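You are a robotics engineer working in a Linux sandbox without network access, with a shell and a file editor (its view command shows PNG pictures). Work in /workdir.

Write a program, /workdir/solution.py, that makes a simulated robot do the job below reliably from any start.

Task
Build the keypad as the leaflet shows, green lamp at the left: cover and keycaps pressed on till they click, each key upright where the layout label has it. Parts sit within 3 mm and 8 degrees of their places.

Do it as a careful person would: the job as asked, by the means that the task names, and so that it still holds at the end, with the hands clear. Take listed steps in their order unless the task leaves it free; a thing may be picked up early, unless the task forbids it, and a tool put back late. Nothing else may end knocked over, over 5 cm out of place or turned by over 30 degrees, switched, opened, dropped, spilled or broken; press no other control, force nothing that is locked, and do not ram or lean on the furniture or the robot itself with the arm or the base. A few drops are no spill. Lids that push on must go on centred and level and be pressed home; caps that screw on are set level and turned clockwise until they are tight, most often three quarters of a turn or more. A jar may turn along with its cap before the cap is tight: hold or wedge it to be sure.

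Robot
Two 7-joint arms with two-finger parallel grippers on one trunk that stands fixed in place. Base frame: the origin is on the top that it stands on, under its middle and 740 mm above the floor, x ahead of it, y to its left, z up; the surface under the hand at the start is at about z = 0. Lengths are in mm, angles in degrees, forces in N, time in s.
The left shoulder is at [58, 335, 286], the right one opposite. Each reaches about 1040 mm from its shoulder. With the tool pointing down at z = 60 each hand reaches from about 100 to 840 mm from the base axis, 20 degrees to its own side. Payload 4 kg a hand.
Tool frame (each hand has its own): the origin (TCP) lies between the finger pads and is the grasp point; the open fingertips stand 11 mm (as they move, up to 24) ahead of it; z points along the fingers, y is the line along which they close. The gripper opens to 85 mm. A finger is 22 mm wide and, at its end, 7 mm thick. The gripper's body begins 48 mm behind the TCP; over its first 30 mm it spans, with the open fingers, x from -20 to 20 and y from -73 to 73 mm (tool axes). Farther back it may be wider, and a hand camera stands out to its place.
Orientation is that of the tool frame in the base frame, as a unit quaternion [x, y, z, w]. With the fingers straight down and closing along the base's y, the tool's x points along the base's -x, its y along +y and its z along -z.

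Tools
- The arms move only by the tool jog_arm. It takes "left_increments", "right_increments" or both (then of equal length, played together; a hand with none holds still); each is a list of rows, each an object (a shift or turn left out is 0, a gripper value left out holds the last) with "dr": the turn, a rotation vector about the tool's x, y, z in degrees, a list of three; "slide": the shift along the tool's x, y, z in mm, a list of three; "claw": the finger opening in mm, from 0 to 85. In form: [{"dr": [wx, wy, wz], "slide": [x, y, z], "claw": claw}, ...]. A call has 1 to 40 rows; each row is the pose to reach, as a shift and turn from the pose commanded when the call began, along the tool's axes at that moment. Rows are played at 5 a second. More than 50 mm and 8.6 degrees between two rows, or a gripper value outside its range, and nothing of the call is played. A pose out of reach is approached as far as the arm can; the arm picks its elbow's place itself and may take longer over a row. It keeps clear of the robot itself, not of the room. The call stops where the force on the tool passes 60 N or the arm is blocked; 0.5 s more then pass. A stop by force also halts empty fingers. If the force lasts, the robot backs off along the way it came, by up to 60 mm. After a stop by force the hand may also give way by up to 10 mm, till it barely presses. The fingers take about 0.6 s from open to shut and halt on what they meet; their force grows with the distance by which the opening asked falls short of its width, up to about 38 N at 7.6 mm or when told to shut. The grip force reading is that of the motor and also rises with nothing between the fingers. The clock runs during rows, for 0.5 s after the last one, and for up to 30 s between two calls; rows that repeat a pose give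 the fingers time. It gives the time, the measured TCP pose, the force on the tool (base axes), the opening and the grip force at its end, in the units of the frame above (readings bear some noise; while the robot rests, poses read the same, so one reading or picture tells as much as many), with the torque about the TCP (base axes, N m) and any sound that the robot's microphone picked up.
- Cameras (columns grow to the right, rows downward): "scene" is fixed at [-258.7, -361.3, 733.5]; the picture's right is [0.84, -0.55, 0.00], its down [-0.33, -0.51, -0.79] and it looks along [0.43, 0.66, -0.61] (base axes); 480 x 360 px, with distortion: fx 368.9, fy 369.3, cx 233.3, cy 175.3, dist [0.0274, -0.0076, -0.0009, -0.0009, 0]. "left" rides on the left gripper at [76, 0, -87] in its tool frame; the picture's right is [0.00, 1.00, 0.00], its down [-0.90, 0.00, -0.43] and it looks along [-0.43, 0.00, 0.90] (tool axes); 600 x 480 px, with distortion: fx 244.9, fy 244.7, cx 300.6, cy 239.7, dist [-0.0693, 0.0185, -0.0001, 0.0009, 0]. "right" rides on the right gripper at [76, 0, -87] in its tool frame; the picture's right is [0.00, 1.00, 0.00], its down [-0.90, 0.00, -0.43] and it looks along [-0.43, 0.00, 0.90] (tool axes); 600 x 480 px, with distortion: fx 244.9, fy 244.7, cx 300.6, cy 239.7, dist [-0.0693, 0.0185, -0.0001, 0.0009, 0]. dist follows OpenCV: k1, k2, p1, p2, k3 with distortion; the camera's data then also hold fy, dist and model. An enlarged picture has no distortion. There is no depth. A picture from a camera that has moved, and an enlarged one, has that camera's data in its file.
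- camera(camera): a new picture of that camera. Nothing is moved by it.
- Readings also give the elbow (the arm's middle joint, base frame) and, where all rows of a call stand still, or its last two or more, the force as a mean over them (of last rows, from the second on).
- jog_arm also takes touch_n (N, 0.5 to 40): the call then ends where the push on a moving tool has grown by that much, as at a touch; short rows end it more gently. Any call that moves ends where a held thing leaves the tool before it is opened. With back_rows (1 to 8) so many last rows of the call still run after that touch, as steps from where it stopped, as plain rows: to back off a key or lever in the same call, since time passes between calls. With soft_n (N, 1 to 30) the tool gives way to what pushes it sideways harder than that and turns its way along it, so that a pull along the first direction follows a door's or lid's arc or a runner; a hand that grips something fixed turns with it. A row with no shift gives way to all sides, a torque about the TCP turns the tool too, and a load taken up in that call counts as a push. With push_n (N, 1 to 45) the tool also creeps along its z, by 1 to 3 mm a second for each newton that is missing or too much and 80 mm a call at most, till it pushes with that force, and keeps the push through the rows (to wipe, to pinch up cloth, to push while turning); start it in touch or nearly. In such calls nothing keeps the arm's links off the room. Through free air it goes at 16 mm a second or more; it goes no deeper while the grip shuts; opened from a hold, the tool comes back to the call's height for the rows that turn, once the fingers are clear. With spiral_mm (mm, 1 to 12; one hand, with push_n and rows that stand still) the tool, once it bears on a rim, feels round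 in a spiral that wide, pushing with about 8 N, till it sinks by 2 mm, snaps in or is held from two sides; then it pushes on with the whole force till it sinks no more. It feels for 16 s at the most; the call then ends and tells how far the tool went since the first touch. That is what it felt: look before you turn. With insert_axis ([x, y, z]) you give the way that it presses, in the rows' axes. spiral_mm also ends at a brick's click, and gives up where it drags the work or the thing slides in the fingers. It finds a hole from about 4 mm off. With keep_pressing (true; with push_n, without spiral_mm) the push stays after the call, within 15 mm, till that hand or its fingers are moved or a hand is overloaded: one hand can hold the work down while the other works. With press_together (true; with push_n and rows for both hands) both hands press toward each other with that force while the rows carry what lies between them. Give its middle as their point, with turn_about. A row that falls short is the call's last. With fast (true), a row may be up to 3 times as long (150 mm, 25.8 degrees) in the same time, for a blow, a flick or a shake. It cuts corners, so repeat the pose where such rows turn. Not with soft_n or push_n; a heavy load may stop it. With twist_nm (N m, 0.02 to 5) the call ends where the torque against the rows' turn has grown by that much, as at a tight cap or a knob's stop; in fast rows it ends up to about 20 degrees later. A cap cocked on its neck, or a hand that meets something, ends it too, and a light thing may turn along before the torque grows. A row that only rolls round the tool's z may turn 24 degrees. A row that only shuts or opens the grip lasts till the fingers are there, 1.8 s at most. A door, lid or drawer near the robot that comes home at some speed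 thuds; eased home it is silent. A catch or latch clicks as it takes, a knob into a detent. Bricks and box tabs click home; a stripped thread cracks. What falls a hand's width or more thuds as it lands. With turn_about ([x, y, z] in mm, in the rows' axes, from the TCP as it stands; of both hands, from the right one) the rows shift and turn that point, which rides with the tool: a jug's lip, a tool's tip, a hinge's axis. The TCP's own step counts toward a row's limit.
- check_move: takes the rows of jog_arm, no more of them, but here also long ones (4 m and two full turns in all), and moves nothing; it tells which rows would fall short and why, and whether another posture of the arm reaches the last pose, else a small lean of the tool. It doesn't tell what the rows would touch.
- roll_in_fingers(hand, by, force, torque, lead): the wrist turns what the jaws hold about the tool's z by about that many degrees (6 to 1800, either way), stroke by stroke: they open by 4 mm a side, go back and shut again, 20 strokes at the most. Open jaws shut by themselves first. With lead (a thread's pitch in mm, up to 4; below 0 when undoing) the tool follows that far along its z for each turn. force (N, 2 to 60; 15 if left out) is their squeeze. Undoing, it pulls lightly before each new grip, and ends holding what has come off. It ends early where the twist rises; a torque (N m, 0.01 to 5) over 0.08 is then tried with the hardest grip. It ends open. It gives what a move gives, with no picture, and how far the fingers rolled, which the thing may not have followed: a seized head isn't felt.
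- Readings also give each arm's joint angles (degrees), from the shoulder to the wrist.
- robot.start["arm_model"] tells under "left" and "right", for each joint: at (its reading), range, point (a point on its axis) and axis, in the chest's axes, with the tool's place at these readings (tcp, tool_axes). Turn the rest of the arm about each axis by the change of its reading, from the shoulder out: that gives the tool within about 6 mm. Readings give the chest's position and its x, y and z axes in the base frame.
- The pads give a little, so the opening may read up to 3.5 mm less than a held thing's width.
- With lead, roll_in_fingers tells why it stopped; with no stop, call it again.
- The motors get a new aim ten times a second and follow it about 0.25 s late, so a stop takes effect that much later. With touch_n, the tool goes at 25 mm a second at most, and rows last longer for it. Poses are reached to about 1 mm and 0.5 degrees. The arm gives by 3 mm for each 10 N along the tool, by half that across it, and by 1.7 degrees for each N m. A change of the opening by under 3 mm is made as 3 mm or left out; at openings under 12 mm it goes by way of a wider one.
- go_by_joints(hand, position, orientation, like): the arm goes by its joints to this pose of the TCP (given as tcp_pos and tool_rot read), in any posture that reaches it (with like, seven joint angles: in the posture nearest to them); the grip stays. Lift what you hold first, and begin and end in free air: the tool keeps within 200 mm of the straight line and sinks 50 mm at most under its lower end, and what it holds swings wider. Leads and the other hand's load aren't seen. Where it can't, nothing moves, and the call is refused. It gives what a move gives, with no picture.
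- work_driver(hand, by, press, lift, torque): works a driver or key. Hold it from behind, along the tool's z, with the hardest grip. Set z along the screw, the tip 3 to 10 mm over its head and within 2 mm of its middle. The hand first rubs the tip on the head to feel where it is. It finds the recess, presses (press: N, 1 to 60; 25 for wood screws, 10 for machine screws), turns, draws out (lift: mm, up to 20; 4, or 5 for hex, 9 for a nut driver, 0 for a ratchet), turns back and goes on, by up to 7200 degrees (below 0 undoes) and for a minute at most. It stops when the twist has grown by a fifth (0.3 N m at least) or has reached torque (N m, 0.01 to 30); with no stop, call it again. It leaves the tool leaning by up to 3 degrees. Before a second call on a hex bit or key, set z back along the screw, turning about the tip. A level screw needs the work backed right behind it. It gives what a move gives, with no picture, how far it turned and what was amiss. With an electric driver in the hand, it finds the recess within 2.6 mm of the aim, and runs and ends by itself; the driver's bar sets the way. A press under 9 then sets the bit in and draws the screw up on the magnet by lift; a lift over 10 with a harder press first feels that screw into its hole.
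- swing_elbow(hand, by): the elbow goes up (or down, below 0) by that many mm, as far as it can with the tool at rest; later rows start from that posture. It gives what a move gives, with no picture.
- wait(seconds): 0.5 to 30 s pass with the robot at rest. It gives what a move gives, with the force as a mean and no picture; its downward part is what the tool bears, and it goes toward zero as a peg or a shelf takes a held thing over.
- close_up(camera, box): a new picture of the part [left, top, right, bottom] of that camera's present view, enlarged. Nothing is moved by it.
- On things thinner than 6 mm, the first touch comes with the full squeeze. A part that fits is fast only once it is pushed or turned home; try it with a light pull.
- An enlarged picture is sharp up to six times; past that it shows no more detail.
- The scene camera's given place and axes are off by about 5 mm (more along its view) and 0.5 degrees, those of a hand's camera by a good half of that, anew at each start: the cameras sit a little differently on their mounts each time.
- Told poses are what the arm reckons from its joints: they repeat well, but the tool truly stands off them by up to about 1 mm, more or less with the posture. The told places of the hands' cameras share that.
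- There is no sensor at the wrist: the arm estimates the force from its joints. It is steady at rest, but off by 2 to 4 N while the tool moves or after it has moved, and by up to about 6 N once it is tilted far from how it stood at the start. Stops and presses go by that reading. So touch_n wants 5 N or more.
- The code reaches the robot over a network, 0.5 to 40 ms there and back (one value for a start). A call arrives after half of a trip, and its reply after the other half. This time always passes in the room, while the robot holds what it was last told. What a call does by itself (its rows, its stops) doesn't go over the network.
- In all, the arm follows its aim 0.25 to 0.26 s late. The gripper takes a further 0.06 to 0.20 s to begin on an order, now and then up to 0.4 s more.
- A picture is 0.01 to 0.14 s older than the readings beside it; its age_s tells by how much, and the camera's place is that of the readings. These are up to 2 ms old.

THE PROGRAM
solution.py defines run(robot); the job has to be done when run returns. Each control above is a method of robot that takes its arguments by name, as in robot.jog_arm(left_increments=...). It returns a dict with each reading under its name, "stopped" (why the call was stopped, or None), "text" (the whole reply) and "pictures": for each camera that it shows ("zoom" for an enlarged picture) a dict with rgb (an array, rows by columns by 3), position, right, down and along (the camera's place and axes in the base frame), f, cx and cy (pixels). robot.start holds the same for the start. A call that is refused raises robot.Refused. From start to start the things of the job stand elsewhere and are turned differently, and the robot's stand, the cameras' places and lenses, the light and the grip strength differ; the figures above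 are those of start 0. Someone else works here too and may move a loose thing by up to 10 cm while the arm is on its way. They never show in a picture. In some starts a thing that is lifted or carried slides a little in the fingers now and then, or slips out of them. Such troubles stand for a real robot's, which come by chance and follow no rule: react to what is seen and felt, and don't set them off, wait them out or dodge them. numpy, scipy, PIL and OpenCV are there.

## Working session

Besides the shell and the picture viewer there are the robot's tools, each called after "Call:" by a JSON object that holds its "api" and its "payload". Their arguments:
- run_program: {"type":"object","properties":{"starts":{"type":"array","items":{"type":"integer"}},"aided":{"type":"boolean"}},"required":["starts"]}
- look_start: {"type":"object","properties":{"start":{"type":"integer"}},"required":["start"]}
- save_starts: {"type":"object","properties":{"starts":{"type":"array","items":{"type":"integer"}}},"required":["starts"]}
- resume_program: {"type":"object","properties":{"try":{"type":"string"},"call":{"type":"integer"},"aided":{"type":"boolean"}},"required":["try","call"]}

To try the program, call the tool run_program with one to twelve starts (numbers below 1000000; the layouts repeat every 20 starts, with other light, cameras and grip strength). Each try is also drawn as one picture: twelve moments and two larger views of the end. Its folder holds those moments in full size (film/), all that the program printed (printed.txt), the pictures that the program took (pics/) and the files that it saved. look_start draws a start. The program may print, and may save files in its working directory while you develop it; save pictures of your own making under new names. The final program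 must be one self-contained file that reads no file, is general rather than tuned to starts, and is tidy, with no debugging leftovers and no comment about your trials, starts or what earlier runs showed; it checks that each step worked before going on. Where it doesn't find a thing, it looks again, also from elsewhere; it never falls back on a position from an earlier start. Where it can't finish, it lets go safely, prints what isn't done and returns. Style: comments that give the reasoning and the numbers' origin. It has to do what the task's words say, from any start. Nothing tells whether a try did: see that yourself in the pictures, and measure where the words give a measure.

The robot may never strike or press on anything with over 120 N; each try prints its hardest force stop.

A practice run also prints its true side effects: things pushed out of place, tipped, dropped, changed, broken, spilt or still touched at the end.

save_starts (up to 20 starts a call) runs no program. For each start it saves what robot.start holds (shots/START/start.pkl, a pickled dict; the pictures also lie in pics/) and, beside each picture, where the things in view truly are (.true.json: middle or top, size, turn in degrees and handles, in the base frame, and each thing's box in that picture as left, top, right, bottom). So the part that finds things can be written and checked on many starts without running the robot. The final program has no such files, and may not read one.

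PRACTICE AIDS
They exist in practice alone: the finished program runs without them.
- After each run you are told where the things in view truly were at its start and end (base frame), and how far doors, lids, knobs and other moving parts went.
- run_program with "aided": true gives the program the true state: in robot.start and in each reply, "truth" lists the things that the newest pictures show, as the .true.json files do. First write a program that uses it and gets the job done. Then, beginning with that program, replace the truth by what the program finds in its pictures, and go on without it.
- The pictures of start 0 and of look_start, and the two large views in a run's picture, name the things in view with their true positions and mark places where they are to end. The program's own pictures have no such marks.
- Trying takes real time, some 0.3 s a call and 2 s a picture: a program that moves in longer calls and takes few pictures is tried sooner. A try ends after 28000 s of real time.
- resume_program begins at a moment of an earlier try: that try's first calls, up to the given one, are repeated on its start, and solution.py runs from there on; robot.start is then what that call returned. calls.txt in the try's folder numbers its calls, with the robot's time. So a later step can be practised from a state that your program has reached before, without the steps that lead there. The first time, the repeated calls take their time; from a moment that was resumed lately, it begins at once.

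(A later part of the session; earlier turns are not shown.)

```bash
cd /workdir; cat src/20_vision.py
```

```text
# -------------------------------------------------------------------- seeing

def camera_pose(picture):
    """The camera's pose as the robot tells it (x right, y down, z along the view)."""
    pose = np.eye(4)
    axes = np.c_[picture["right"], picture["down"], picture["along"]]
    pose[:3, :3] = Rotation.from_matrix(axes).as_matrix()
    pose[:3, 3] = picture["position"]
    return pose


class Lens:
    """Maps points in a camera's frame to pixels."""

    def __init__(self, picture):
        self.focal = np.array([picture["f"], picture.get("fy", picture["f"])])
        # The given centre counts from the picture's corner, OpenCV from its first pixel.
        self.centre = np.array([picture["cx"], picture["cy"]]) - 0.5
        self.dist = picture.get("dist", np.zeros(5))
        self.size = np.array(picture["rgb"].shape[1::-1])

    def pixels(self, points):
        depth = np.maximum(points[..., 2], 1.0)
        x, y = points[..., 0] / depth, points[..., 1] / depth
        k1, k2, p1, p2, k3 = self.dist
        r2 = np.minimum(x * x + y * y, 4.0)     # far outside the picture the series fails
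        gain = 1 + r2 * (k1 + r2 * (k2 + r2 * k3))
        return self.centre + self.focal * np.stack(
            [x * gain + 2 * p1 * x * y + p2 * (r2 + 2 * x * x),
             y * gain + 2 * p2 * x * y + p1 * (r2 + 2 * y * y)], axis=-1)


class View:
    """A hand camera's picture, with its pose and what blocks its sight."""

    def __init__(self, picture, mount_error, gain, tool, opening):
        self.rgb = picture["rgb"].astype(np.float32) * np.float32(gain)
        self.lens = Lens(picture)
        self.told = camera_pose(picture)
        self.pose = self.told @ mount_error
        self.tool = tool
        # Boxes round the palm and, on each side, the finger and its linkage.
        inner, tip = opening / 2, tip_ahead(opening)
        self.blinds = [(tool, (-24, -50, -100), (22, 50, -57))]
        for side in (1, -1):
            self.blinds += [
                (tool, (-12, side * (inner - 0.5), tip - 42), (12, side * (inner + 13), tip + 1)),
                (tool, (-21, side * (inner + 1), -100), (21, side * 80, tip - 36))]

    def pixels(self, points):
        return self.lens.pixels(moved(np.linalg.inv(self.pose), points))

    def shows(self, points, border=1.0):
        uv = self.pixels(points)
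        shown = ((uv >= border) & (uv <= self.lens.size - 1 - border)).all(axis=-1)
        for pose, corner, opposite in self.blinds:
            inverse = np.linalg.inv(pose)
            eye = moved(inverse, self.pose[:3, 3])
            ray = moved(inverse, points) - eye + 1e-9
            first, second = (corner - eye) / ray, (opposite - eye) / ray
            enters = np.minimum(first, second).max(axis=-1)
            leaves = np.maximum(first, second).min(axis=-1)
            shown &= (enters > np.minimum(leaves, 1.0)) | (leaves < 0)
        return shown

    def sample(self, uv):
        uv = np.atleast_2d(uv).astype(np.float32)
        table = uv.reshape(len(uv), -1, 2)
        colours = cv2.remap(self.rgb, table, None, cv2.INTER_LINEAR, borderMode=cv2.BORDER_REPLICATE)
        return colours.reshape(uv.shape[:-1] + (3,))

    def colours(self, points):
        return self.sample(self.pixels(points))


def likeness(rgb, colour):
    """1 for this colour, falling to 0 for others.

    Shadows and gloss change the brightness by a third or so but hardly the
    ratios between the channels, so these count three times as much.
    """
    ratio = np.log((rgb + 4.0) / (np.asarray(colour) + 4.0))
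    red, blue = ratio[..., 0] - ratio[..., 1], ratio[..., 2] - ratio[..., 1]
    return np.exp(-0.5 * ((red ** 2 + blue ** 2) / 0.13 ** 2 + (ratio.mean(axis=-1) / 0.4) ** 2))


def find_edges(view, pose, outline, depth, rim, reach):
    """Looks for the real edge up to `reach` mm to either side of each point of an outline.

    Gives the points that are in sight, and for each the edge's pixel, the
    outward direction there, the pixels per mm, and whether there is an edge.
    """
    outline = outline[view.shows(moved(pose, outline[:, :3]), border=5)]
    if len(outline) < 8:
        return outline[:0], np.zeros((0, 2)), np.zeros((0, 2)), np.zeros(0), np.zeros(0, bool)
    points = moved(pose, outline[:, :3])
    uv = view.pixels(points)
    along = unit(view.pixels(moved(pose, outline[:, :3] + outline[:, 3:])) - uv)
    out = np.c_[-along[:, 1], along[:, 0]]
    scale = view.lens.focal[0] / ((points - view.pose[:3, 3]) @ view.pose[:3, 2])
    span = np.clip(reach * scale, 1.5, 40.0)[:, None]
    foot = view.pixels(moved(pose, outline[:, :3] - (0, 0, depth)))
    flank = np.maximum(((foot - uv) * out).sum(axis=1), rim * scale)[:, None, None]

    # Colours across the outline in steps of half a pixel, averaged a little along it.
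    steps = np.arange(-2 * np.ceil(span.max()) - 8, 2 * np.ceil(span.max()) + 9) / 2
    line = uv[:, None] + steps[:, None] * out[:, None]
    profile = np.mean([view.sample(line + k * along[:, None]) for k in (-1.5, 0, 1.5)], axis=0)
    slope = np.linalg.norm(gaussian_filter1d(profile, 1.5, axis=1, order=1), axis=2)

    # An edge counts if it has the face's colour 2.5 px inside and another one outside.
    face = np.median(view.sample(uv - (span + 3) * out), axis=0)
    size = np.linalg.norm(face) + 30
    inside, outside = np.roll(profile, 5, axis=1), np.roll(profile, -5, axis=1)
    like_face = np.exp(-(np.linalg.norm(inside - face, axis=2) / (0.27 * size)) ** 2)
    # The foot of the part's flank (`depth` high) is an edge too, and so is a `rim`
    # of what lies under it; but these have a change of shade just further in.
    shade = np.linalg.norm(view.sample(line - (flank + 2.5) * out[:, None])
                           - view.sample(line - 2.5 * out[:, None]), axis=2)
    like_face *= np.exp(-(shade / (0.12 * size)) ** 2)
    usable = ((slope >= np.roll(slope, 1, axis=1)) & (slope > np.roll(slope, -1, axis=1))
              & (np.abs(steps) <= span) & (like_face > 0.2)
              & (np.linalg.norm(inside - outside, axis=2) > 0.07 * size))
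    merit = usable * np.sqrt(slope) * like_face * np.exp(-0.5 * (steps / span) ** 2)
    rows, best = np.arange(len(uv)), np.clip(merit.argmax(axis=1), 1, len(steps) - 2)
    before, peak, after = (slope[rows, best + k] for k in (-1, 0, 1))
    vertex = np.clip(0.5 * (before - after) / np.minimum(before - 2 * peak + after, -1e-6), -1, 1)
    edges = uv + (steps[best] + vertex / 2)[:, None] * out
    return outline, edges, out, scale, usable[rows, best]


def fit(views, outlines, placing, spread, reach):
    """Finds the numbers x for which placing(x, view) lays the outlines on the pictures' edges.

    `outlines` holds each outline with its depth and rim for find_edges().
    `spread` tells how far from 0 each number is expected, `reach` how far off
    the edges may be at first. The reach shrinks from round to round, and points
    that miss by much count less and less. Gives x, the points in sight, and
    which of them lie on an edge in the end.
    """
    spread = np.asarray(spread, float)
    x = np.zeros(len(spread))
    reaches = [r for r in reach * 0.6 ** np.arange(8) if r > 1.0] + [0.9, 0.7]
    for reach in reaches:
        found = [(view, *find_edges(view, placing(x, view), *outline, reach))
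                 for view in views for outline in outlines]

        def misses(x):
            return np.concatenate([
                ((view.pixels(moved(placing(x, view), points[:, :3])) - edges) * out).sum(axis=1)
                / scale for view, points, edges, out, scale, _ in found])

        is_edge = np.concatenate([entry[-1] for entry in found])
        miss = misses(x)
        slopes = np.stack([(misses(x + 1e-3 * step) - miss) / 1e-3
                           for step in np.diag(spread)], axis=1)
        for softness in (reach / 2, reach / 3, reach / 4):
            # Neighbouring points err alike, so each is trusted to 1 mm only, not to 0.1.
            weight = is_edge / (1 + (miss / softness) ** 2)
            step = np.linalg.solve(slopes.T * weight @ slopes + np.eye(len(x)),
                                   -(slopes.T * weight) @ miss - x / np.maximum(spread, 1e-9))
            x, miss = x + step * spread, miss + slopes @ step
    scales = np.concatenate([entry[4] for entry in found])
    on_edge = is_edge & (np.abs(miss) < np.maximum(0.5, 0.8 / scales))
    return x, np.vstack([entry[1] for entry in found]), on_edge


def face_colour(view, part, pose):
    """The colour that a part shows just inside its outline."""
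    points = moved(pose, part.outline[:, :3] * (0.96, 0.88, 1))
    return np.median(view.colours(points[view.shows(points)]), axis=0)


def measure(view, part, guess, spread, reach, width=1.0):
    """A part's pose near a guess, or None if the picture does not bear it out.

    `spread` is the guess's error in frame()'s six numbers. A `width` under 1
    is for a sheet that is squeezed to about that share of its width.
    """
    def placing(x, _):
        return guess @ frame(*x[:6]) @ np.diag([1, width + x[6], 1, 1])

    outline, rim = part.outline, 0.0
    if part in SHEETS:      # the plate stands out from them by 3.2 mm
        outline = np.vstack([outline] + [hole(x, y, part.top, HOLE_RADIUS) for x, y in HOLES])
        rim = 3.2 * width
    x, points, on_edge = fit([view], [(outline, part.top, rim)], placing,
                             [*spread, 0.1 * (width < 1)], reach)
    # Both sides and an end have to be in sight, and every side in sight has to be there.
    sides = [on_edge[points[:, 3 + axis] * sign > 0.99] for axis in (0, 1) for sign in (1, -1)]
    counts = [len(side) for side in sides]
    if (min(counts[:2]) < 10 or max(counts[2:]) < 8
            or any(len(side) >= 8 and side.mean() < 0.35 for side in sides)):
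        return None
    if likeness(face_colour(view, part, placing(x, view)), part.colour) < 0.15:
        return None
    return guess @ frame(*x[:6])


def mark_contrast(view, part, pose):
    """Above 0 if the part's marks are where this pose has them, below 0 if at the other end."""
    marks = np.array([grid(x + np.linspace(-1.5, 1.5, 3), y + np.linspace(-1.5, 1.5, 3), part.top)
                      for x, y in part.marks]).reshape(-1, 3)
    colour = face_colour(view, part, pose)
    like = []
    for turned in (pose, pose @ frame(yaw=180)):
        points = moved(turned, marks)
        points = points[view.shows(points)]
        like.append(likeness(view.colours(points), colour).mean() if len(points) else np.nan)
    return np.nan_to_num(like[0] - like[1]) * (1 if part.solid else -1)


def search(view, part, level, middle, radius):
    """Poses in which the picture shows a part lying at about this height, the likeliest first.

    The picture is redrawn as seen from above, and a box of the part's size is
    slid and turned over it: it has to be full of the part's colour, with little
    of that colour round it.
    """
    step = 3.0
    ticks = np.arange(-radius - 150, radius + 151, step)
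    points = grid(middle[0] + ticks, middle[1] + ticks, level + part.top)
    rgb = view.colours(points)
    like = likeness(rgb, part.colour) + (likeness(rgb, PAPER) if part is JIG else 0)
    like = (like * view.shows(points)).astype(np.float32)
    inner = 2 * np.round(np.divide(part.half, step) - 0.5).astype(int) + 1
    outer = inner + 8
    best, best_yaw = np.zeros_like(like), np.zeros_like(like)
    for yaw in range(0, 180, 3):
        turn = cv2.getRotationMatrix2D(((len(ticks) - 1) / 2,) * 2, yaw, 1.0)
        upright = cv2.warpAffine(like, turn, like.shape)
        within, around = (cv2.boxFilter(upright, -1, tuple(size), normalize=False)
                          for size in (inner, outer))
        score = within / inner.prod() - (around - within) / (outer.prod() - inner.prod())
        score = cv2.warpAffine(score, turn, like.shape, flags=cv2.WARP_INVERSE_MAP + cv2.INTER_LINEAR)
        best_yaw[score > best] = yaw
        best = np.maximum(best, score)
    peaks = ((best == maximum_filter(best, 15)) & (best > 0.15)
             & (np.hypot(*np.meshgrid(ticks, ticks)) <= radius))
    for index in sorted(zip(*np.nonzero(peaks)), key=lambda index: -best[index])[:4]:
        guess = frame(*points[index][:2], level, best_yaw[index])
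        # The other way round, the holes are missing from the outline; that does no harm.
        pose = measure(view, part, guess, (10, 10, 6, 5, 2, 2), 8)
        if pose is not None:
            contrast = mark_contrast(view, part, pose)
            if abs(contrast) > 0.25:
                yield pose if contrast > 0 else pose @ frame(yaw=180)


JIG_OUTLINES = [(JIG.outline, JIG.top, 0.0), (LABEL, 0.0, 0.0)]


def calibrate(views, sightings):
    """The error of a camera's told mount and the jig's pose, from views of it from several sides.

    The mount's error turns with the hand while the jig stays, which tells the
    two apart. The spreads are those that the robot's description gives. The
    jig's pose as each view alone has it gives the first guess.
    """
    x, y, _, yaw, _, _ = numbers(sightings[0])
    jig = frame(x, y, 0, yaw)
    spread = np.array([4, 4, 8, 0.5, 0.5, 0.5, 10, 10, 0.7, 3])

    def placing(x, view):
        return view.pose @ between(view.told @ frame(*x[:6]), jig @ frame(*x[6:]))

    def misses(x):
        corners = JIG.box()[1::2]
        return np.concatenate([x / spread] + [
            (view.pixels(moved(placing(x, view), corners)) - view.pixels(moved(pose, corners))).ravel()
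            for view, pose in zip(views, sightings)])

    rough = least_squares(misses, 0 * spread).x
    x, _, on_edge = fit(views, JIG_OUTLINES, lambda x, view: placing(rough + x, view), spread, 2)
    if on_edge.mean() < 0.6:
        raise Setback("the pictures of the jig do not agree")
    return frame(*(rough + x)[:6]), jig @ frame(*(rough + x)[6:])


def sight_jig(view, jig):
    """The jig's pose as this view has it, which differs a little with the arm's posture."""
    x, _, _ = fit([view], JIG_OUTLINES, lambda x, _: jig @ frame(*x), (0.7, 0.7, 0.4, 0.15), 1.6)
    return jig @ frame(*x)


class Legends:
    """The keys' legends as the label shows them, to find and tell the keys by.

    A key bears its cell's glyph at 0.68 of the size, 0.9 mm above its middle,
    with a bar under it. The bar tells 6 from 9, and a key from other print.
    """
    STEP = 0.4
    TICKS = np.arange(-18, 19) * STEP
    TURNS = np.arange(0, 360, 6)

    def __init__(self, view, jig):
        spots = grid(self.TICKS, self.TICKS)
        self.disc = np.linalg.norm(spots, axis=-1) <= 7.25   # on the top at any turn
        x, y, _ = spots[self.disc].T
        self.shading = np.linalg.qr(np.c_[x ** 0, x, y].astype(np.float32))[0]
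        self.colours, self.patterns = [], []
        turned = np.array([moved(frame(yaw=-turn), spots[self.disc]) for turn in self.TURNS])
        x, y = turned[..., 0], turned[..., 1]
        bar = np.clip((3.15 - abs(x)) / 0.6 + 0.5, 0, 1) * np.clip((0.45 - abs(y + 5.23)) / 0.6 + 0.5, 0, 1)
        for row, column in SLOTS:
            cell = jig @ frame((column - 3.5) * KEY_PITCH, CELL_ROWS[row], JIG.top)
            on_label = np.clip((turned - (-0.1, 0.9, 0)) / 0.68, -9.5, 9.5)
            if not view.shows(moved(cell, on_label[0])).all():
                raise Setback("the label is partly hidden")
            rgb = view.colours(moved(cell, on_label))
            self.colours.append(np.median(rgb[0], axis=0))
            grey = rgb.mean(axis=-1) - self.colours[-1].mean()
            ink = max(np.percentile(grey, [2, 98]), key=abs)
            self.patterns.append(grey + ink * bar)
        self.patterns = self.normal(np.array(self.patterns)).astype(np.float32)
        self.bar = bar

    def normal(self, samples):
        """The samples without their mean and the gentle shading that gloss lays over them."""
        return unit(samples - samples @ self.shading @ self.shading.T)

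    @staticmethod
    def tint(colour):
        """The colour's hue, near 0 for white; gloss adds only white, so it stays."""
        hue = colour - colour.mean()
        return hue / (np.linalg.norm(hue) + 25)

    def match(self, view, plane, radius, swing=180):
        """Reads a key that stands within `radius` and `swing` degrees of this pose, in its plane.

        Gives how well it agrees with each slot's legend (up to 1), and its pose if it is that key.
        """
        count, side = int(radius / self.STEP), len(self.TICKS)
        ticks = np.arange(-count - side // 2, count + side // 2 + 1) * self.STEP
        rgb = view.colours(moved(plane, grid(ticks, ticks, KEY.top)))
        windows = np.lib.stride_tricks.sliding_window_view(rgb.mean(axis=-1), self.disc.shape)
        windows = self.normal(windows[..., self.disc])
        barred = 2.0 * (abs(wrap(self.TURNS)) > swing)[:, None, None]
        scores, poses = [], []
        for slot, table in enumerate(np.tensordot(self.patterns, windows, axes=(2, 2))):
            turn, v, u = index = np.unravel_index((table - barred).argmax(), table.shape)
            fine = np.array(index, float)
            for axis in range(3):       # the top of a parabola through the neighbours
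                line = table[index[:axis] + (slice(None),) + index[axis + 1:]]
                before, peak, after = line.take(index[axis] + np.arange(-1, 2), mode="wrap")
                fine[axis] += np.clip(0.5 * (before - after) / min(before - 2 * peak + after, -1e-6), -1, 1)
            colour = np.median(rgb[v:v + side, u:u + side][self.disc], axis=0)
            hue = np.linalg.norm(self.tint(colour) - self.tint(self.colours[slot]))
            bar = (windows[v, u] @ self.bar[turn]) / (self.patterns[slot, turn] @ self.bar[turn])
            scores.append(table[index] - 0.25 * hue - 0.25 * (bar < 0.25))
            poses.append(plane @ frame((fine[2] - count) * self.STEP, (fine[1] - count) * self.STEP,
                                       0, fine[0] * self.TURNS[1]))
        return np.array(scores), poses

    def scan(self, view, level, middle, radius):
        """match() for every spot of fine print that is round about at a key top's height."""
        ticks = np.arange(-radius, radius, 0.7)
        points = grid(middle[0] + ticks, middle[1] + ticks, level + KEY.top)
        grey = np.log(view.colours(points).mean(axis=-1) + 20)
        strokes = np.abs(cv2.GaussianBlur(grey, (0, 0), 0.7) - cv2.GaussianBlur(grey, (0, 0), 2.0))
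        busy = cv2.GaussianBlur(strokes, (0, 0), 6.0)
        spots = (busy == maximum_filter(busy, 17)) & (busy > 0.012)
        spots, busy = points[spots], busy[spots]
        shown = view.shows(spots, border=10)
        return [self.match(view, frame(x, y, level), 6.0)
                for x, y, _ in spots[shown][np.argsort(-busy[shown])[:70]]]
```

```bash
cd /workdir; cat src/30_hand.py; cat dev/suffix.py dev/off.py dev/build.sh
```

```text
# -------------------------------------------------------------------- moving
#
# An "aim" is x, y, z of the TCP, the hand's yaw and its pitch. At yaw 0 the
# camera is on the robot's side of the hand; a pitch below 0 leans the wrist
# toward the camera's side. The yaw is not wrapped, as the wrist has its stops.

UPPER_ARM, FOREARM, WRIST_TO_TCP = 421.0, 314.5, 309.5      # from the arm model
POSTS = np.array([[60, 330, 55], [60, -330, 55], [10, 0, 60]])  # x, y, radius: columns, mast
# Balls (x, y, z, radius in the tool's frame) round fingers, knuckles, camera and wrist.
HAND_BALLS = np.array([[0, 25, 0, 20], [0, -25, 0, 20], [0, 42, -62, 30], [0, -42, -62, 30],
                       [76, 0, -100, 32], [0, 0, -160, 50], [0, 0, -300, 65]], float)
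CAMERA_MOUNT = frame(76, 0, -87, pitch=-25.5) @ frame(yaw=90)   # from the robot's description
LEAFLET_TOP = 275.0
FREE_HEIGHT = 90.0      # TCP height at which open fingers clear the keypad by 15 mm


def tool_axes(yaw, pitch):
    """The tool's rotation matrices for arrays of yaw and pitch."""
    cy, sy, cp, sp = (f(np.radians(angle)) for angle in (yaw, pitch) for f in (np.cos, np.sin))
    return np.stack([np.stack([-cp * cy, -sy, -sp * cy], axis=-1),
                     np.stack([-cp * sy, cy, -sp * sy], axis=-1),
                     np.stack([sp, 0 * sp, -cp], axis=-1)], axis=-2)


def tool_at(aim):
    tool = frame(*aim[:3])
    tool[:3, :3] = tool_axes(aim[3], aim[4])
    return tool


def aim_for(tool, near_yaw):
    """The aim for a tool pose; of the yaws that mean the same, the one nearest to near_yaw."""
    yaw = np.degrees(np.arctan2(-tool[0, 1], tool[1, 1]))
    return np.r_[tool[:3, 3], near_yaw + wrap(yaw - near_yaw),
                 np.degrees(np.arctan2(tool[2, 0], -tool[2, 2]))]


def raised(aim, by):
    return aim + (0, 0, by, 0, 0)


class Link:
    """The robot with its newest readings and all that it has heard."""

    def __init__(self, robot):
        self.robot, self.readings, self.sounds = robot, robot.start, []

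    def call(self, control, **arguments):
        try:
            reply = getattr(self.robot, control)(**arguments)
        except self.robot.Refused as refusal:
            raise Setback(f"{control} was refused: {refusal}") from None
        if "left_tcp_pos" in reply:
            self.readings = reply
        self.sounds += str(reply.get("heard") or "").replace(",", " ").split()
        return reply


class Hand:
    def __init__(self, link, side):
        self.link, self.side = link, side
        self.sign = 1 if side == "left" else -1
        self.shoulder = np.array([60.0, 330.0 * self.sign, 286.0])
        self.lens = Lens(link.call("camera", camera=side)["pictures"][side])
        self.mount_error, self.gain = np.eye(4), np.ones(3)
        self.jig = None         # as this arm finds it: each stands up to 1 mm off its readings
        self.leaflet = 380.0    # x from which on tall things may stand
        self.load = np.zeros((0, 4))    # balls round what it holds
        self.random = np.random.default_rng(0)

    def reading(self, name):
        return self.link.readings[f"{self.side}_{name}"]

    @property
    def tool(self):
        tool = frame(*self.reading("tcp_pos"))
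        tool[:3, :3] = Rotation.from_quat(self.reading("tool_rot")).as_matrix()
        return tool

    @property
    def aim(self):
        # The last joint is at 0 when the camera points away from the shoulder.
        x, y, _ = self.reading("tcp_pos") - self.shoulder
        heading = np.degrees(np.arctan2(y, x))
        return aim_for(self.tool, heading - 180 - self.sign * self.reading("joint angles")[6])

    # --- planning

    def aim_for(self, tool, thing=np.eye(4)):
        """The aim for a tool pose, with the yaw that is within the wrist's stops.

        An aim has no roll; leaving that out does not move `thing`, a pose in the tool's frame.
        """
        x, y, _ = tool[:3, 3] - WRIST_TO_TCP * tool[:3, 2] - self.shoulder
        aim = aim_for(tool, np.degrees(np.arctan2(y, x)) - 180)
        aim[:3] += (tool @ thing - tool_at(aim) @ thing)[:3, 3]
        return aim

    def margins(self, aims, load=None):
        """For each aim, the room (about in mm) that is left to each of the arm's limits."""
        axes = tool_axes(aims[..., 3], aims[..., 4])
        across, fingers = axes[..., 1], axes[..., 2]
        wrist = aims[..., :3] - WRIST_TO_TCP * fingers - self.shoulder
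        span, flat = np.linalg.norm(wrist, axis=-1), np.linalg.norm(wrist[..., :2], axis=-1)

        # The wrist's joints with the elbow up: the bend stops at 117, the twist at 175 degrees.
        heading = np.arctan2(wrist[..., 1], wrist[..., 0])
        slope = np.arctan2(wrist[..., 2], flat) - np.arccos(np.clip(
            (span ** 2 + FOREARM ** 2 - UPPER_ARM ** 2) / (2 * span * FOREARM), -1, 1))
        forearm = np.stack([np.cos(slope) * np.cos(heading), np.cos(slope) * np.sin(heading),
                            np.sin(slope)], axis=-1)
        bend = np.degrees(np.arccos(np.clip((forearm * fingers).sum(axis=-1), -1, 1)))
        hinge = np.cross(forearm, fingers)
        twist = np.degrees(np.arctan2((np.cross(across, hinge) * fingers).sum(axis=-1),
                                      (hinge * across).sum(axis=-1)))
        upright = aims[..., 3] - np.degrees(heading)
        twist = np.maximum(abs(upright + 180), abs(upright + wrap(twist - upright) + 180))

        # The arm must pass the mast, and hand and load the posts and the leaflet,
        # which leans back by 1 in 2.
        mast = POSTS[2, :2] - self.shoulder[:2]
        share = np.clip(wrist[..., :2] @ mast / flat ** 2, 0, 1)[..., None]
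        to_mast = np.linalg.norm(share * wrist[..., :2] - mast, axis=-1)
        balls = np.vstack([HAND_BALLS, self.load if load is None else load])
        x, y, z = np.moveaxis(aims[..., :3, None] + axes @ balls[:, :3].T, -2, 0)
        to_posts = [(np.hypot(x - px, y - py) - radius - balls[:, 3]).min(axis=-1)
                    for px, py, radius in POSTS]
        to_leaflet = np.maximum(0.89 * (self.leaflet + 0.5 * z - x), z - LEAFLET_TOP) - balls[:, 3]
        # The wrist reaches 235 to 730 mm from the shoulder.
        return np.stack([span - 255, 712 - span, 3 * (110 - bend), 2 * (160 - twist), to_mast - 90,
                         *to_posts, to_leaflet.min(axis=-1)], axis=-1)

    def effort(self, start, aims):
        """About the number of rows that it takes to get there."""
        way = aims - start
        return np.hypot(np.linalg.norm(way[..., :3], axis=-1) / 45,
                        np.linalg.norm(way[..., 3:], axis=-1) / 8)

    def route(self, start, goal, load=None):
        """The straight way if it is free, else the shortest of many ways with a bend or two.

        A loaded hand keeps its pitch, so that the load stays level. Where an end
        is already close to a limit, the way may come just as close to it.
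        """
        load = self.load if load is None else load
        floor = np.minimum(self.margins(np.array([start, goal]), load).min(axis=0) - 2, 0)
        scatter = np.array([130, 130, 0, 50, 0 if len(load) else 12])
        for bends, tries in ((0, 1), (1, 300), (2, 1200)):
            ways = np.tile(np.linspace(start, goal, bends + 2), (tries, 1, 1))
            ways[:, 1:-1] += (self.random.normal(size=(tries, bends, 5)) * scatter
                              * self.random.uniform(0.1, 1.3, size=(tries, 1, 1)))
            samples = np.linspace(ways[:, :-1], ways[:, 1:], 18)
            free = ((self.margins(samples, load) >= floor).all(axis=(0, 2, 3))
                    & (abs(ways[..., 4]) < 40).all(axis=1))
            if free.any():
                return min(ways[free], key=lambda way: self.effort(way[:-1], way[1:]).sum())
        return None

    def vantage(self, points, distance, unlike=()):
        """An aim from which the camera sees all these points past the fingers, or None.

        It looks as straight down as it can, from another side than the aims in `unlike`.
        """
        yaw, pitch, far = (a.ravel() for a in np.meshgrid(
            np.arange(-480.0, 120, 15), [10.0, -3, 22, -16], distance * np.array([1, 1.2, 1.5])))
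        axes = tool_axes(yaw, pitch)
        # The part of the picture that is free of the fingers is 16 degrees above its middle.
        sight = axes @ (-np.sin(np.radians(9.5)), 0, np.cos(np.radians(9.5)))
        eye = points.mean(axis=0) - far[:, None] * sight
        aims = np.c_[eye - axes @ CAMERA_MOUNT[:3, 3], yaw, pitch]
        x, y, z = np.moveaxis((points - eye[:, None]) @ axes @ CAMERA_MOUNT[:3, :3], -1, 0)
        seen = ((abs(x) < 1.1 * z) & (y > -0.92 * z) & (y < 0.12 * z)).all(axis=1)
        room = self.margins(aims).min(axis=-1)
        cost = (self.effort(self.aim, aims) + 0.8 * abs(pitch - 10) + 60 * far / distance
                + 0.3 * np.clip(40 - room, 0, None))
        for other in unlike:
            cost += 90 * np.exp(-(wrap(yaw - other[3]) / 70) ** 2 - ((pitch - other[4]) / 40) ** 2)
        cost[~seen | (room < 0) | (aims[:, 2] < FREE_HEIGHT)] = np.inf
        return aims[cost.argmin()] if np.isfinite(cost.min()) else None

    # --- acting

    def jog(self, rows, **guard):
        """Plays the rows; False if they ended at the touch that was asked for."""
        reply = self.link.call("jog_arm", **{f"{self.side}_increments": rows}, **guard)
        if reply["stopped"] and not (guard and "changed by" in reply["stopped"]):
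            raise Setback(reply["stopped"])
        return not reply["stopped"]

    def go(self, *aims, claw=None, step=45.0, **guard):
        """Goes through these aims in straight lines and comes to rest; False at a touch.

        Rows count from the pose last commanded. Taking the measured pose for
        that makes every call correct what the last one missed.
        """
        way, last = [], self.aim
        for aim in aims:
            count = max(np.linalg.norm((aim - last)[:3]) / step, np.linalg.norm((aim - last)[3:]) / 8)
            way += list(np.linspace(last, aim, int(count) + 2)[1:])
            last = aim
        way.append(last)
        for first in range(0, len(way), 40):
            rows, tool = [], self.tool
            if first and abs(self.aim - way[first - 1]).max() > 3:
                raise Setback(f"the {self.side} arm fell short of its way")
            for aim in way[first:first + 40]:
                shift = between(tool, tool_at(aim))
                turn = Rotation.from_matrix(shift[:3, :3]).as_rotvec(degrees=True)
                rows.append({"slide": shift[:3, 3].tolist(), "dr": turn.tolist(),
                             **({} if claw is None else {"claw": claw})})
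            if not self.jog(rows, **guard):
                return False
        if abs(self.aim - last).max() > 6:
            raise Setback(f"the {self.side} arm fell short of its aim")
        return True

    def settle(self, aim):
        """Goes to a nearby aim, and corrects for the joints' friction, which leaves up to 1 mm."""
        for _ in range(4):
            self.go(aim, step=15)
            if (abs(self.aim - aim) <= (0.35, 0.35, 0.6, 0.15, 0.3)).all():
                return

    def lift(self, by, step=15.0, **guard):
        """Straight up or down from the pose commanded; False if it ended at a touch."""
        count = min(int(abs(by) / step) + 1, 39)
        heights = [*np.linspace(0, by, count + 1)[1:], by]
        return self.jog([{"slide": (self.tool[2, :3] * z).tolist()} for z in heights], **guard)

    def feel_down(self, depth, step=0.7):
        """Down by this much, or till it touches; True if it did.

        The arm follows 0.25 s late, so at 0.7 mm a row it pushes 3 N further than it felt.
        """
        return not self.lift(-depth, step, touch_n=6)

    def claw(self, opening):
        self.jog([{"claw": opening}] * 2)

    def travel(self, goal, height=FREE_HEIGHT, claw=None):
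        """Up to this height if below it, over to the goal, and down to it."""
        start, end = self.aim, goal.copy()
        start[2], end[2] = max(start[2], height), max(end[2], height)
        way = self.route(start, end)
        if way is None:
            raise Setback(f"there is no free way for the {self.side} arm")
        self.go(*way, goal, claw=claw)

    def park(self):
        """Beside its shoulder, above all on the table and out of the other arm's way."""
        self.travel(np.array([180.0, 660.0 * self.sign, 330.0, -180.0, 0.0]), 330, claw=85)

    def picture(self, points=None):
        """A picture, enlarged round these points if there are any."""
        tool, opening = self.tool, self.reading("width")
        if points is None:
            picture = self.link.call("camera", camera=self.side)["pictures"][self.side]
        else:
            uv = self.lens.pixels(moved(np.linalg.inv(tool @ CAMERA_MOUNT @ self.mount_error), points))
            uv = np.clip(uv, 0, self.lens.size)
            # Up to six times, with 12 px to spare and in the picture's own shape.
            size = self.lens.size * np.clip(((np.ptp(uv, axis=0) + 24) / self.lens.size).max(), 1 / 6, 1)
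            corner = np.clip((uv.min(axis=0) + uv.max(axis=0) - size) / 2, 0, self.lens.size - size)
            box = [int(edge) for edge in (*corner, *(corner + size))]
            picture = self.link.call("close_up", camera=self.side, box=box)["pictures"]["zoom"]
        return View(picture, self.mount_error, self.gain, tool, opening)




# ---- development only
import pickle as _pk, traceback as _tb, time as _time
np.set_printoptions(suppress=True, precision=2, linewidth=200)
_LOG = []
_T = {}
def log(*a):
    _LOG.append(' '.join(str(x) for x in a))
class _Rec:
    def __init__(s, robot):
        s._r = robot; s.start = robot.start; s.Refused = robot.Refused; s.calls = []
    def __getattr__(s, name):
        def f(**kw):
            r = getattr(s._r, name)(**kw)
            c = dict(r)
            if c.get('pictures'):
                c['pictures'] = {k: {**p, 'rgb': cv2.imencode('.png', p['rgb'])[1]} for k, p in c['pictures'].items()}
            s.calls.append((name, kw, c))
            n = len(s.calls); _T['n'] = n
            if r.get('truth'): _T['truth'] = r['truth']
            if 'time' in r:
                h = 'right' if ('right_increments' in kw or kw.get('hand') == 'right') else 'left'
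                extra = [l for l in r['text'].split('\n') if not l.startswith(('left_', 'right_', 'chest', 'time', 'left joints', 'right joints'))]
                rows = kw.get(h + '_increments', [])
                T = np.eye(4); T[:3, :3] = Rotation.from_quat(r[h + '_tool_rot']).as_matrix(); T[:3, 3] = r[h + '_tcp_pos']
                log(f'   #{n} t={r["time"]:.1f} {h[0]} {name if name != "jog_arm" else len(rows)}', aim_for(T, -180), 'F', r[h + '_force'], 'w', r[h + '_width'], r[h + '_grasp_force'],
                    'j', [round(j) for j in r[h + '_joint angles']], ' | '.join(e[:150] for e in extra))
            else:
                log(f'   #{n} {name}', kw.get('box', ''))
            return r
        return f
def _truth(name, near=None):
    out = [t for t in _T.get('truth', []) if name in t['name']]
    if near is not None: out = sorted(out, key=lambda t: np.linalg.norm(np.array(t['centre'][:2]) - near[:2]))[:1]
    return [(t['centre'], t['yaw'], t['tilt'], t['foot_top_z']) for t in out]
_measure = measure
def measure(view, part, guess, spread, reach, width=1.0):
    p = _measure(view, part, guess, spread, reach, width)
    if reach != 8 or p is not None:
        log('  measure', part.name, reach, None if p is None else numbers(p), '' if p is None else ('vs guess', numbers(between(guess, p))), _truth(part.name.split()[0]) if part is not JIG else '')
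    return p
_sight = sight_jig
def sight_jig(view, jig):
    p = _sight(view, jig); log('  sight_jig', numbers(between(jig, p))[:4]); return p
_cal = calibrate
def calibrate(views, s):
    e, j = _cal(views, s); log('  calibrate', numbers(e), numbers(j @ NEST)); return e, j
_read = Builder.read_key
def _rk(self, view, slot, guess, radius, swing):
    sc, ps = self.legends.match(view, guess, radius, swing)
    log('  read', slot, '%.2f other %.2f' % (sc[slot], np.delete(sc, slot).max()), numbers(ps[slot]), 'vs guess', numbers(between(guess, ps[slot]))[[0, 1, 3]], _truth('keycap', guess[:3, 3]))
    return _read(self, view, slot, guess, radius, swing)
Builder.read_key = _rk
_note = Builder.note_keys
def _nk(self, *a):
    _note(self, *a); log('  keys', {k: round(float(v.score), 2) for k, v in sorted(self.keys.items())}, 'gain', self.hand.gain)
Builder.note_keys = _nk
_persist = Builder.persist
def _ps(self, what, step):
    log('==', what); _persist(self, what, step)
Builder.persist = _ps
_print = print
def print(*a):
    log('!!', *a); _print('#%s' % _T.get('n'), *a)
_run = run
def run(robot):
    rec = _Rec(robot); t0 = _time.time()
    try:
        (globals().get('probe') or _run)(rec)
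    except Exception:
        print(_tb.format_exc())
    finally:
        _print('calls', len(rec.calls), 'real s', round(_time.time() - t0))
        open('log.txt', 'w').write('\n'.join(_LOG) + '\n')
        if not hasattr(robot, 'replay'):
            _pk.dump((robot.start, rec.calls), open('calls.pkl', 'wb'))
"""offline helpers"""
import sys,pickle,time,numpy as np,cv2,glob,types
np.set_printoptions(suppress=True,precision=2,linewidth=220)
S=types.ModuleType('S'); sys.modules['S']=S
exec(compile(''.join(open(f).read() for f in sorted(glob.glob('/workdir/src/*.py'))),'/workdir/tmp/all.py','exec'),S.__dict__)
open('/workdir/tmp/all.py','w').write(''.join(open(f).read() for f in sorted(glob.glob('/workdir/src/*.py'))))
from S import *
def tool_of(r,h):
    T=np.eye(4); T[:3,:3]=Rotation.from_quat(r[h+'_tool_rot']).as_matrix(); T[:3,3]=r[h+'_tcp_pos']; return T
MOUNT=np.eye(4); MOUNT[:3,:3]=np.c_[[0,1.,0],[-.9026,0,-.4305],[-.4305,0,.9026]]; MOUNT[:3,3]=[76,0,-87]
def load(f,err=np.eye(4),h='left'):
    d=pickle.load(open('/workdir/runs/'+f+'.pkl','rb')); pic=d[0]
    w=d[2][h+'_width'] if len(d)>2 and isinstance(d[2],dict) else 85
    v=View(pic,err,np.ones(3),camera_pose(pic)@np.linalg.inv(MOUNT),w); v.truth=d[1]; v.w=w
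    return v
def draw(v,items,k=1):
    im=cv2.resize(np.clip(v.rgb,0,255).astype(np.uint8),None,fx=k,fy=k,interpolation=cv2.INTER_CUBIC)
    for pose,pts in items:
        if pose is None: continue
        P=moved(pose,pts[:,:3]); sh=v.shows(P)
        for p,s in zip(v.pixels(P),sh):
            if np.abs(p).max()<5000: cv2.circle(im,(int((p[0]+.5)*k),int((p[1]+.5)*k)),1,(255,0,255) if s else (255,255,0),-1)
    return im
def sheet(ims,cols,out='/workdir/tmp/v.png'):
    h=max(i.shape[0] for i in ims); w=max(i.shape[1] for i in ims)
    W=np.zeros((h*((len(ims)+cols-1)//cols),w*cols,3),np.uint8)
    for n,i in enumerate(ims): W[n//cols*h:n//cols*h+i.shape[0],n%cols*w:n%cols*w+i.shape[1]]=i
    cv2.imwrite(out,W[:,:,::-1])
#!/bin/bash
# build.sh [final | extra files]
cd /workdir
if [ "$1" = final ]; then cat src/*.py > solution.py; else cat src/*.py dev/suffix.py "$@" > solution.py; fi
python3 -m py_compile solution.py && wc -l solution.py; rm -rf __pycache__
```

```bash
cd /workdir; cat src/40_job.py | head -420
```

```text
# ------------------------------------------------------------------ gripping

@dataclass(frozen=True)
class Hold:
    """How a part is taken by its sides."""
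    wide: float     # opening to come down over it
    shut: float     # opening asked for
    held: float     # opening that then reads
    loose: float    # opening to let go
    corner: float   # height of the fingertips' lowest corner over its underside
    hover: float    # height of its underside for the look before it is set down
    low: float      # the same when it is let go


HOLDS = {
    # Rigid parts get the full 38 N, with the fingertips just clear of the table.
    PLATE: Hold(70, 45, 56, 64, 2.0, 26.0, 10.5),
    COVER: Hold(70, 45, 56, 64, 2.5, 35.0, 19.5),
    # 3 mm under its width gives 18 N, which doesn't buckle it. The rack leaves room
    # under the sheets; over the plate the fingertips stop just short of its rim.
    CIRCUIT: Hold(64, 46, 49, 58, -4.0, 34.0, 24.7),
    # The rubber only bears its weight when squeezed to half its width. Its holes are
    # then too narrow for the pins, so it is let go just above them and spreads as it falls.
    DOMES: Hold(64, 24, 25, 62, -4.5, 35.0, 28.7),
    # Held high, and opened by little, the fingers stay clear of the neighbours 9 mm away.
    KEY: Hold(32, 0, 17, 22, 6.5, 40.0, 32.0),
}


def tool_on(turn, pitch, along, corner, opening):
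    """The tool's pose on a thing, with the fingertips `along` mm from its middle toward the camera.

    The fingertips are 22 mm wide; when pitched, one corner leads.
    """
    axes, tip = tool_axes(turn, pitch), tip_ahead(opening)
    sin, cos = np.sin(np.radians(pitch)), np.cos(np.radians(pitch))
    x, y, _ = -along * frame(yaw=turn)[:3, 0] - axes @ (-11 * sin, 0, tip)
    return tool_at([x, y, corner + tip * cos + 11 * abs(sin), turn, pitch])


def grips_on(part):
    """The ways to take a part, each with a cost (as rows of travel) for being less sure."""
    hold = HOLDS[part]
    if part is KEY:
        # The more the hand leans toward its camera, the flatter that sees the legend.
        pitches = {10: 0, -12: 0, 20: 5, -22: 10, 30: 14, -32: 25}
        return [(cost, tool_on(turn, pitch, 0, hold.corner, hold.held))
                for turn in (0, 90, 180, 270) for pitch, cost in pitches.items()]
    # 42 mm from the middle is between the rack's bars, and from there the camera
    # sees both ends of the part if the hand leans back by about 20 degrees.
    pitches = {-20: 0, -12: 6, -28: 12, -4: 14, 8: 22, 18: 28, -34: 30}
    return [(cost, tool_on(turn, pitch, 42, hold.corner, hold.held))
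            for turn in (0, 180) for pitch, cost in pitches.items()]


def fingertip_on(turn, pitch):
    """The pose of the shut fingers with their leading corner on a point, or just beside it.

    2.5 mm toward the corner's own side keeps the rest of the tip off the next key.
    """
    sin, cos = np.sin(np.radians(pitch)), np.cos(np.radians(pitch))
    return tool_on(turn, pitch, np.sign(pitch) * (11 * (1 - abs(sin)) * cos - 2.5), 0, 0)


def balls_round(part, grip):
    """Balls in the tool's frame that enclose a part held by this grip."""
    reach = part.half[0] - part.half[1] / 2
    centres = grid(np.linspace(-reach, reach, 7), [0], part.top / 2)[0]
    return np.c_[moved(np.linalg.inv(grip), centres), np.full(7, 1.25 * part.half[1])]


# ------------------------------------------------------------------- the job

TRIES = 6


@dataclass
class Sighting:
    pose: np.ndarray
    eye: np.ndarray     # where the camera stood
    score: float


class Builder:
    def __init__(self, robot):
        self.link = Link(robot)
        self.hands = [Hand(self.link, side) for side in ("left", "right")]
        self.hand = self.hands[0]   # the one at work; the other is parked
        self.jig = None             # roughly; each hand has its own finer pose for it
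        self.keypad = NEST          # the keypad's middle on the jig
        self.legends = None
        self.overviews = []         # wide pictures, the newest first
        self.places = {}            # where each long part was last seen or put
        self.keys = {}              # a Sighting for each slot's key
        self.mounted = set()        # slots that have their key
        self.tray = None
        self.put_back = None        # the aim at which the thing in the hand was picked up
        self.failed = []            # grips that came to nothing on the present part

    # --- looking

    def take(self, hand):
        """Makes this the hand at work."""
        if hand is not self.hand:
            self.hand.park()
            self.hand = hand
            self.keys = {}
        if hand.jig is None and self.jig is not None:
            self.calibrate()

    def look(self, points, distance, unlike=(), zoom=True):
        """A picture of these points from above, by the hand at work if it can; else None."""
        for hand in sorted(self.hands, key=lambda hand: hand is not self.hand):
            if hand.vantage(points, distance, unlike) is not None:
                self.take(hand)
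                hand.travel(hand.vantage(points, distance, unlike), claw=85)
                return hand.picture(points if zoom else None)
        return None

    def overview(self, x, y):
        view = self.look(grid([x - 110, x + 110], [y - 250, y + 250]).reshape(-1, 3), 400, zoom=False)
        if view is not None:
            self.overviews.insert(0, view)
        return view

    def find_jig(self):
        """Looks along the table, at the distance where the arms work best."""
        for x, y in itertools.product((280, 430, 150), (330, -30, 680, -380)):
            view = self.overview(x, y)
            for pose in search(view, JIG, 0, (x, y), 400) if view else ():
                self.jig = pose
                for hand in self.hands:     # the leaflet's foot is 155 mm or more behind the nest
                    hand.leaflet = (pose @ NEST)[0, 3] + 155
                return
        raise Stuck("the jig was not found")

    def calibrate(self):
        """Calibrates the camera of the hand at work on the jig, and reads the label."""
        hand, aims, views, sightings = self.hand, [], [], []
        points = moved(self.jig, JIG.box(12))
        while len(views) < 3:
            aim = hand.vantage(points, 230, aims)
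            if aim is None or len(aims) == 6:
                raise Setback(f"the {hand.side} camera gets no good view of the jig")
            aims.append(aim)
            hand.travel(aim, claw=85)
            view = hand.picture(points)
            for pose in itertools.islice(search(view, JIG, 0, self.jig[:3, 3], 30), 1):
                views.append(view)
                sightings.append(pose)
        hand.mount_error, jig = calibrate(views, sightings)
        # The blank head of the label shows what this camera makes of white.
        blank = moved(jig, grid(np.linspace(-20, 100, 25), [-14, -17], JIG.top))
        for view in views:
            view.pose = view.told @ hand.mount_error
        hand.gain = hand.gain * PAPER / np.median([view.colours(blank) for view in views], axis=(0, 1, 2))
        if self.legends is None:
            label = moved(jig, LABEL[:, :3])
            aim = hand.vantage(label, 150)
            if aim is not None:
                hand.travel(aim)
            self.legends = Legends(hand.picture(label), jig)
        hand.jig = self.jig = jig

    def leads(self, part):
        """Poses at which a long part may lie: the last known, then those in old and new overviews."""
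        if part in self.places:
            yield self.places[part]
        middle = self.places.get(part, self.jig)[:2, 3]
        spots = [middle] + sorted(
            (np.array([x, self.jig[1, 3] + y]) for x in (100, 340) for y in (-250, 0, 250, 480)),
            key=lambda spot: np.linalg.norm(spot - middle))
        old = [] if part in self.places else list(self.overviews)
        for view in itertools.chain(old, (self.overview(*spot) for spot in spots)):
            for level in self.levels(part) if view else ():
                for pose in search(view, part, level, self.jig[:3, 3] + (0, 100, 0), 520):
                    x, y, *_ = numbers(between(self.jig, pose))
                    # The label looks like the plate, and another kit lies beyond the tray.
                    if x < 380 and not (part is PLATE and abs(x) < 20 and abs(y + 41) < 12):
                        yield pose

    def levels(self, part):
        """Heights to try: as laid out; once handled, also on the table, the jig and the rack."""
        if part not in self.places:
            return [part.store]
        return sorted((0, 14, 26), key=lambda level: abs(level - self.places[part][2, 3]))

    def find(self, part):
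        """A long part's pose, and the picture from close above that shows it."""
        for lead in self.leads(part):
            view = self.look(moved(lead, part.box(22)), 170)
            for pose in search(view, part, lead[2, 3], lead[:3, 3], 40) if view else ():
                if view.shows(moved(pose, part.outline[:, :3])).mean() > 0.9:
                    self.places[part] = pose
                    return pose, view
        raise Stuck(f"the {part.name} was not found")

    # --- handling

    def plan(self, part, grips, *poses):
        """Of these grips the best one with which a hand can bring a part through these poses."""
        choices = []
        for hand, (cost, grip) in itertools.product(self.hands, grips):
            aims = np.array([hand.aim_for(pose @ grip) for pose in poses])
            room = min(hand.margins(raised(aims, up)).min() for up in (0, 40))
            if room > 0:
                cost += (0.3 * hand.effort(np.vstack([hand.aim, aims[:-1]]), aims).sum()
                         + 0.5 * max(30 - room, 0) + 40 * (hand is not self.hand)
                         + 20 * sum(np.allclose(grip, other) for other in self.failed))
                choices.append((cost, hand, grip, aims))
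        for _, hand, grip, aims in sorted(choices, key=lambda choice: choice[0]):
            aims[:, 2] = FREE_HEIGHT
            if hand.route(aims[0], aims[-1], balls_round(part, grip)) is not None:
                return hand, grip
        raise Setback(f"no hand can reach the {part.name} and its place")

    def seize(self, part, grip, pose):
        """Comes down over a part from just above, grips it and lifts it.

        Gives the grip as it came about.
        """
        hand, hold = self.hand, HOLDS[part]
        aim = hand.aim_for(pose @ grip)
        if not hand.go(raised(aim, 16), aim, step=3, touch_n=9):
            if hand.aim[2] > aim[2] + 2:
                raise Setback(f"the fingers met something over the {part.name}")
            hand.lift(1.0)
        hand.claw(hold.shut)
        self.put_back, hand.load = (part, hand.aim), balls_round(part, grip)
        # Closing, the fingers draw the part to their middle and square to them.
        slip = between(hand.tool @ np.linalg.inv(grip), pose)[:3, 3]
        slip -= grip[:3, 1] * (slip @ grip[:3, 1])
        hand.lift(12, step=4)
        self.check_grip(part)
        return between(frame(*slip), grip)

    def check_grip(self, part):
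        # The dome sheet's squeeze is under 7 N; the others hold the fingers apart.
        gap = self.hand.reading("width") - HOLDS[part].held
        if abs(gap) > 2.5 or self.hand.reading("grasp_force") < 2.5:
            raise Setback(f"the {part.name} is not in the fingers")

    def let_go(self, part):
        self.hand.claw(HOLDS[part].loose)
        self.put_back, self.hand.load = None, np.zeros((0, 4))

    def recover(self):
        """Empties the hand safely: what it still holds goes back to where it was taken."""
        hand = self.hand
        if self.put_back:
            part, aim = self.put_back
            try:
                self.check_grip(part)
                hand.travel(raised(aim, 12))
                hand.feel_down(12)
            except Setback:
                pass
            self.let_go(part)
        hand.lift(max(FREE_HEIGHT - hand.aim[2], 1))

    def persist(self, what, step):
        """Repeats a step till it finds its work done."""
        self.failed = []
        for _ in range(TRIES):
            try:
                if step():
                    return
            except Setback as setback:
                print(f"{what}: {setback}; trying again")
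                self.recover()
        raise Stuck(f"{what} did not work in {TRIES} tries")

    def press(self, top, grip):
        """Presses on a point with the shut fingertips till something snaps home and stays there.

        The arm gives 1 mm for 3 N, so the depth past the touch sets the force:
        7 mm for about 20 N, then more, up to the 45 N that a push fit may need.
        """
        hand = self.hand
        aim = hand.aim_for(top @ grip)
        for first in (7, 10, 13):
            hand.go(raised(aim, 12), claw=0)
            hand.go(raised(aim, 2), step=6)
            self.link.sounds.clear()
            depth = first
            hand.lift(-2 - depth, step=1.5)
            while "snap" not in self.link.sounds and hand.reading("force")[2] < 44 and depth < 20:
                hand.lift(-3, step=1.5)
                depth += 3
            hand.lift(depth + 12, step=3)
            clicks = [sound for sound in self.link.sounds if sound in ("snap", "pop")]
            if clicks[-1:] == ["snap"]:
                return True
        return False

    # --- the four layers

    def seat(self, part, view):
        return sight_jig(view, self.hand.jig) @ self.keypad @ frame(z=part.seat)

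    def lay(self, part):
        """One look at a long part: True if it is in its place, else it is brought there."""
        pose, view = self.find(part)
        off = numbers(between(self.seat(part, view), pose))
        # Hung up on a pin or a guide, a part is 3 mm high on average, and tilted.
        if (abs(off) < (2.2, 2.2, 2.2, 1.5, 1.0, 3.5)).all():
            if part in (PLATE, COVER):
                self.keypad = self.keypad @ frame(off[0], off[1], 0, off[3])
            return True
        hand, grip = self.plan(part, grips_on(part), pose, self.jig @ self.keypad @ frame(z=part.seat))
        self.take(hand)
        self.failed.append(grip)
        hand.travel(raised(hand.aim_for(pose @ grip), 24), claw=HOLDS[part].wide)
        view = hand.picture(moved(pose, part.box(15)))
        pose = measure(view, part, pose, (4, 4, 2, 2, 1, 1), 5)
        if pose is None:
            raise Setback(f"the {part.name} is no longer where it was")
        self.set_down(part, self.seize(part, grip, pose))
        return False

    def set_down(self, part, grip):
        hand, hold = self.hand, HOLDS[part]
        hover = frame(z=hold.hover - part.seat)
        seat = hand.jig @ self.keypad @ frame(z=part.seat)
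        self.places[part] = seat
        hand.travel(hand.aim_for(seat @ hover @ grip))
        width = hold.held / 49 if part is DOMES else 1.0
        for _ in range(3):
            self.check_grip(part)
            view = hand.picture(moved(seat @ hover, part.box(25)))
            pose = measure(view, part, view.tool @ np.linalg.inv(grip), (4, 2, 3, 2, 3, 2), 6, width)
            if pose is None:
                raise Setback(f"the {part.name} is not seen in the fingers")
            view.blinds.append((pose, *part.box(2)[[0, -1]]))
            seat, grip = self.seat(part, view), between(pose, view.tool)
            aim = hand.aim_for(seat @ hover @ grip, np.linalg.inv(grip))
            was = hand.aim
            hand.settle(aim)
            if abs(aim - was).max() < 3:
                break
        if part is DOMES:
            hand.settle(raised(aim, hold.low - hold.hover))
        else:
            hand.feel_down(hold.hover - hold.low + hand.aim[2] - aim[2])
        self.let_go(part)
        hand.lift(15, step=5)

    def close_cover(self):
        top = self.jig @ self.keypad @ frame(z=COVER.seat + COVER.top + 1)
        hand, grip = self.plan(KEY, [(abs(pitch), fingertip_on(turn, pitch)) for turn in (0, 90, 180, 270)
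                                     for pitch in (-10, 10, -20, 20, -30, 30)], top)
        self.take(hand)
        top = hand.jig @ self.keypad @ frame(z=COVER.seat + COVER.top + 1)
        hand.travel(raised(hand.aim_for(top @ grip), 20), claw=0)
        if not self.press(top, grip):
            raise Setback("the cover did not click")
        return True

    # --- the keys

    def find_tray(self):
        """The middle of the largest patch of the tray's blue beside the jig."""
        points = moved(self.jig, grid(np.arange(-480, 480, 6.0), np.arange(-300, 300, 6.0), KEY.store))
        x, y, _ = self.jig[:3, 3]
        for view in itertools.chain(list(self.overviews),
                                    (self.overview(x, y + side) for side in (-300, 300))):
            if view:
                blue = likeness(view.colours(points), TRAY_BLUE) * view.shows(points)
                share = cv2.blur(blue, (41, 41))
                middle = points[np.unravel_index(cv2.GaussianBlur(share, (0, 0), 3).argmax(), share.shape)]
                corners = middle + grid([-120, 120], [-120, 120])
                if share.max() > 0.2 and view.shows(corners).all():
                    return middle
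        return self.jig[:3, 3]

    def level_at(self, point):
        """The height on which a loose key stands here."""
        x, y, _ = moved(np.linalg.inv(self.jig), point)
        if abs(x) < JIG.half[0] and abs(y) < JIG.half[1]:
            on_keypad = abs(x) < COVER.half[0] and abs(y - NEST[1, 3]) < COVER.half[1]
            return KEY.seat if on_keypad else JIG.top
        return KEY.store

    def find_key(self, slot):
        """Looks for a slot's key, from two sides because of gloss, and notes all keys that it sees."""
        if self.tray is None:
            self.tray = self.find_tray()
        last = self.keys.pop(slot).pose[:3, 3] if slot in self.keys else self.tray
        spots = [last, self.tray, self.jig[:3, 3]] + [
            last + 190 * frame(yaw=turn)[:3, 0] for turn in range(0, 360, 60)]
        for spot in spots:
            aims = []
            for _ in range(2):
                view = self.look(grid([-115, 115], [-115, 115], 19).reshape(-1, 3) + (*spot[:2], 0), 250, aims)
                if view is None:
                    break
                aims.append(self.hand.aim)
                self.note_keys(view, spot)
                if slot in self.keys:
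                    return
        raise Stuck("a keycap was not found standing upright")

    def note_keys(self, view, spot):
        found = self.legends.scan(view, KEY.store, spot, 170)
        wanted = [slot for slot in range(len(SLOTS)) if slot not in self.mounted]
        if not found:
            return
        scores = np.array([scores for scores, _ in found])
        for index, slot in zip(*linear_sum_assignment(scores, maximize=True)):
            score = scores[index, slot]
            if slot in wanted and score > max(0.7, scores[index].max() - 0.02):
                self.keys[slot] = Sighting(found[index][1][slot], view.pose[:3, 3], score)

    def read_key(self, view, slot, guess, radius, swing):
        """The pose of a slot's key near a guess, or None."""
        scores, poses = self.legends.match(view, guess, radius, swing)
        return poses[slot] if scores[slot] > max(0.5, scores.max() - 0.05) else None

    def mount(self, slot):
        if slot not in self.keys:
```

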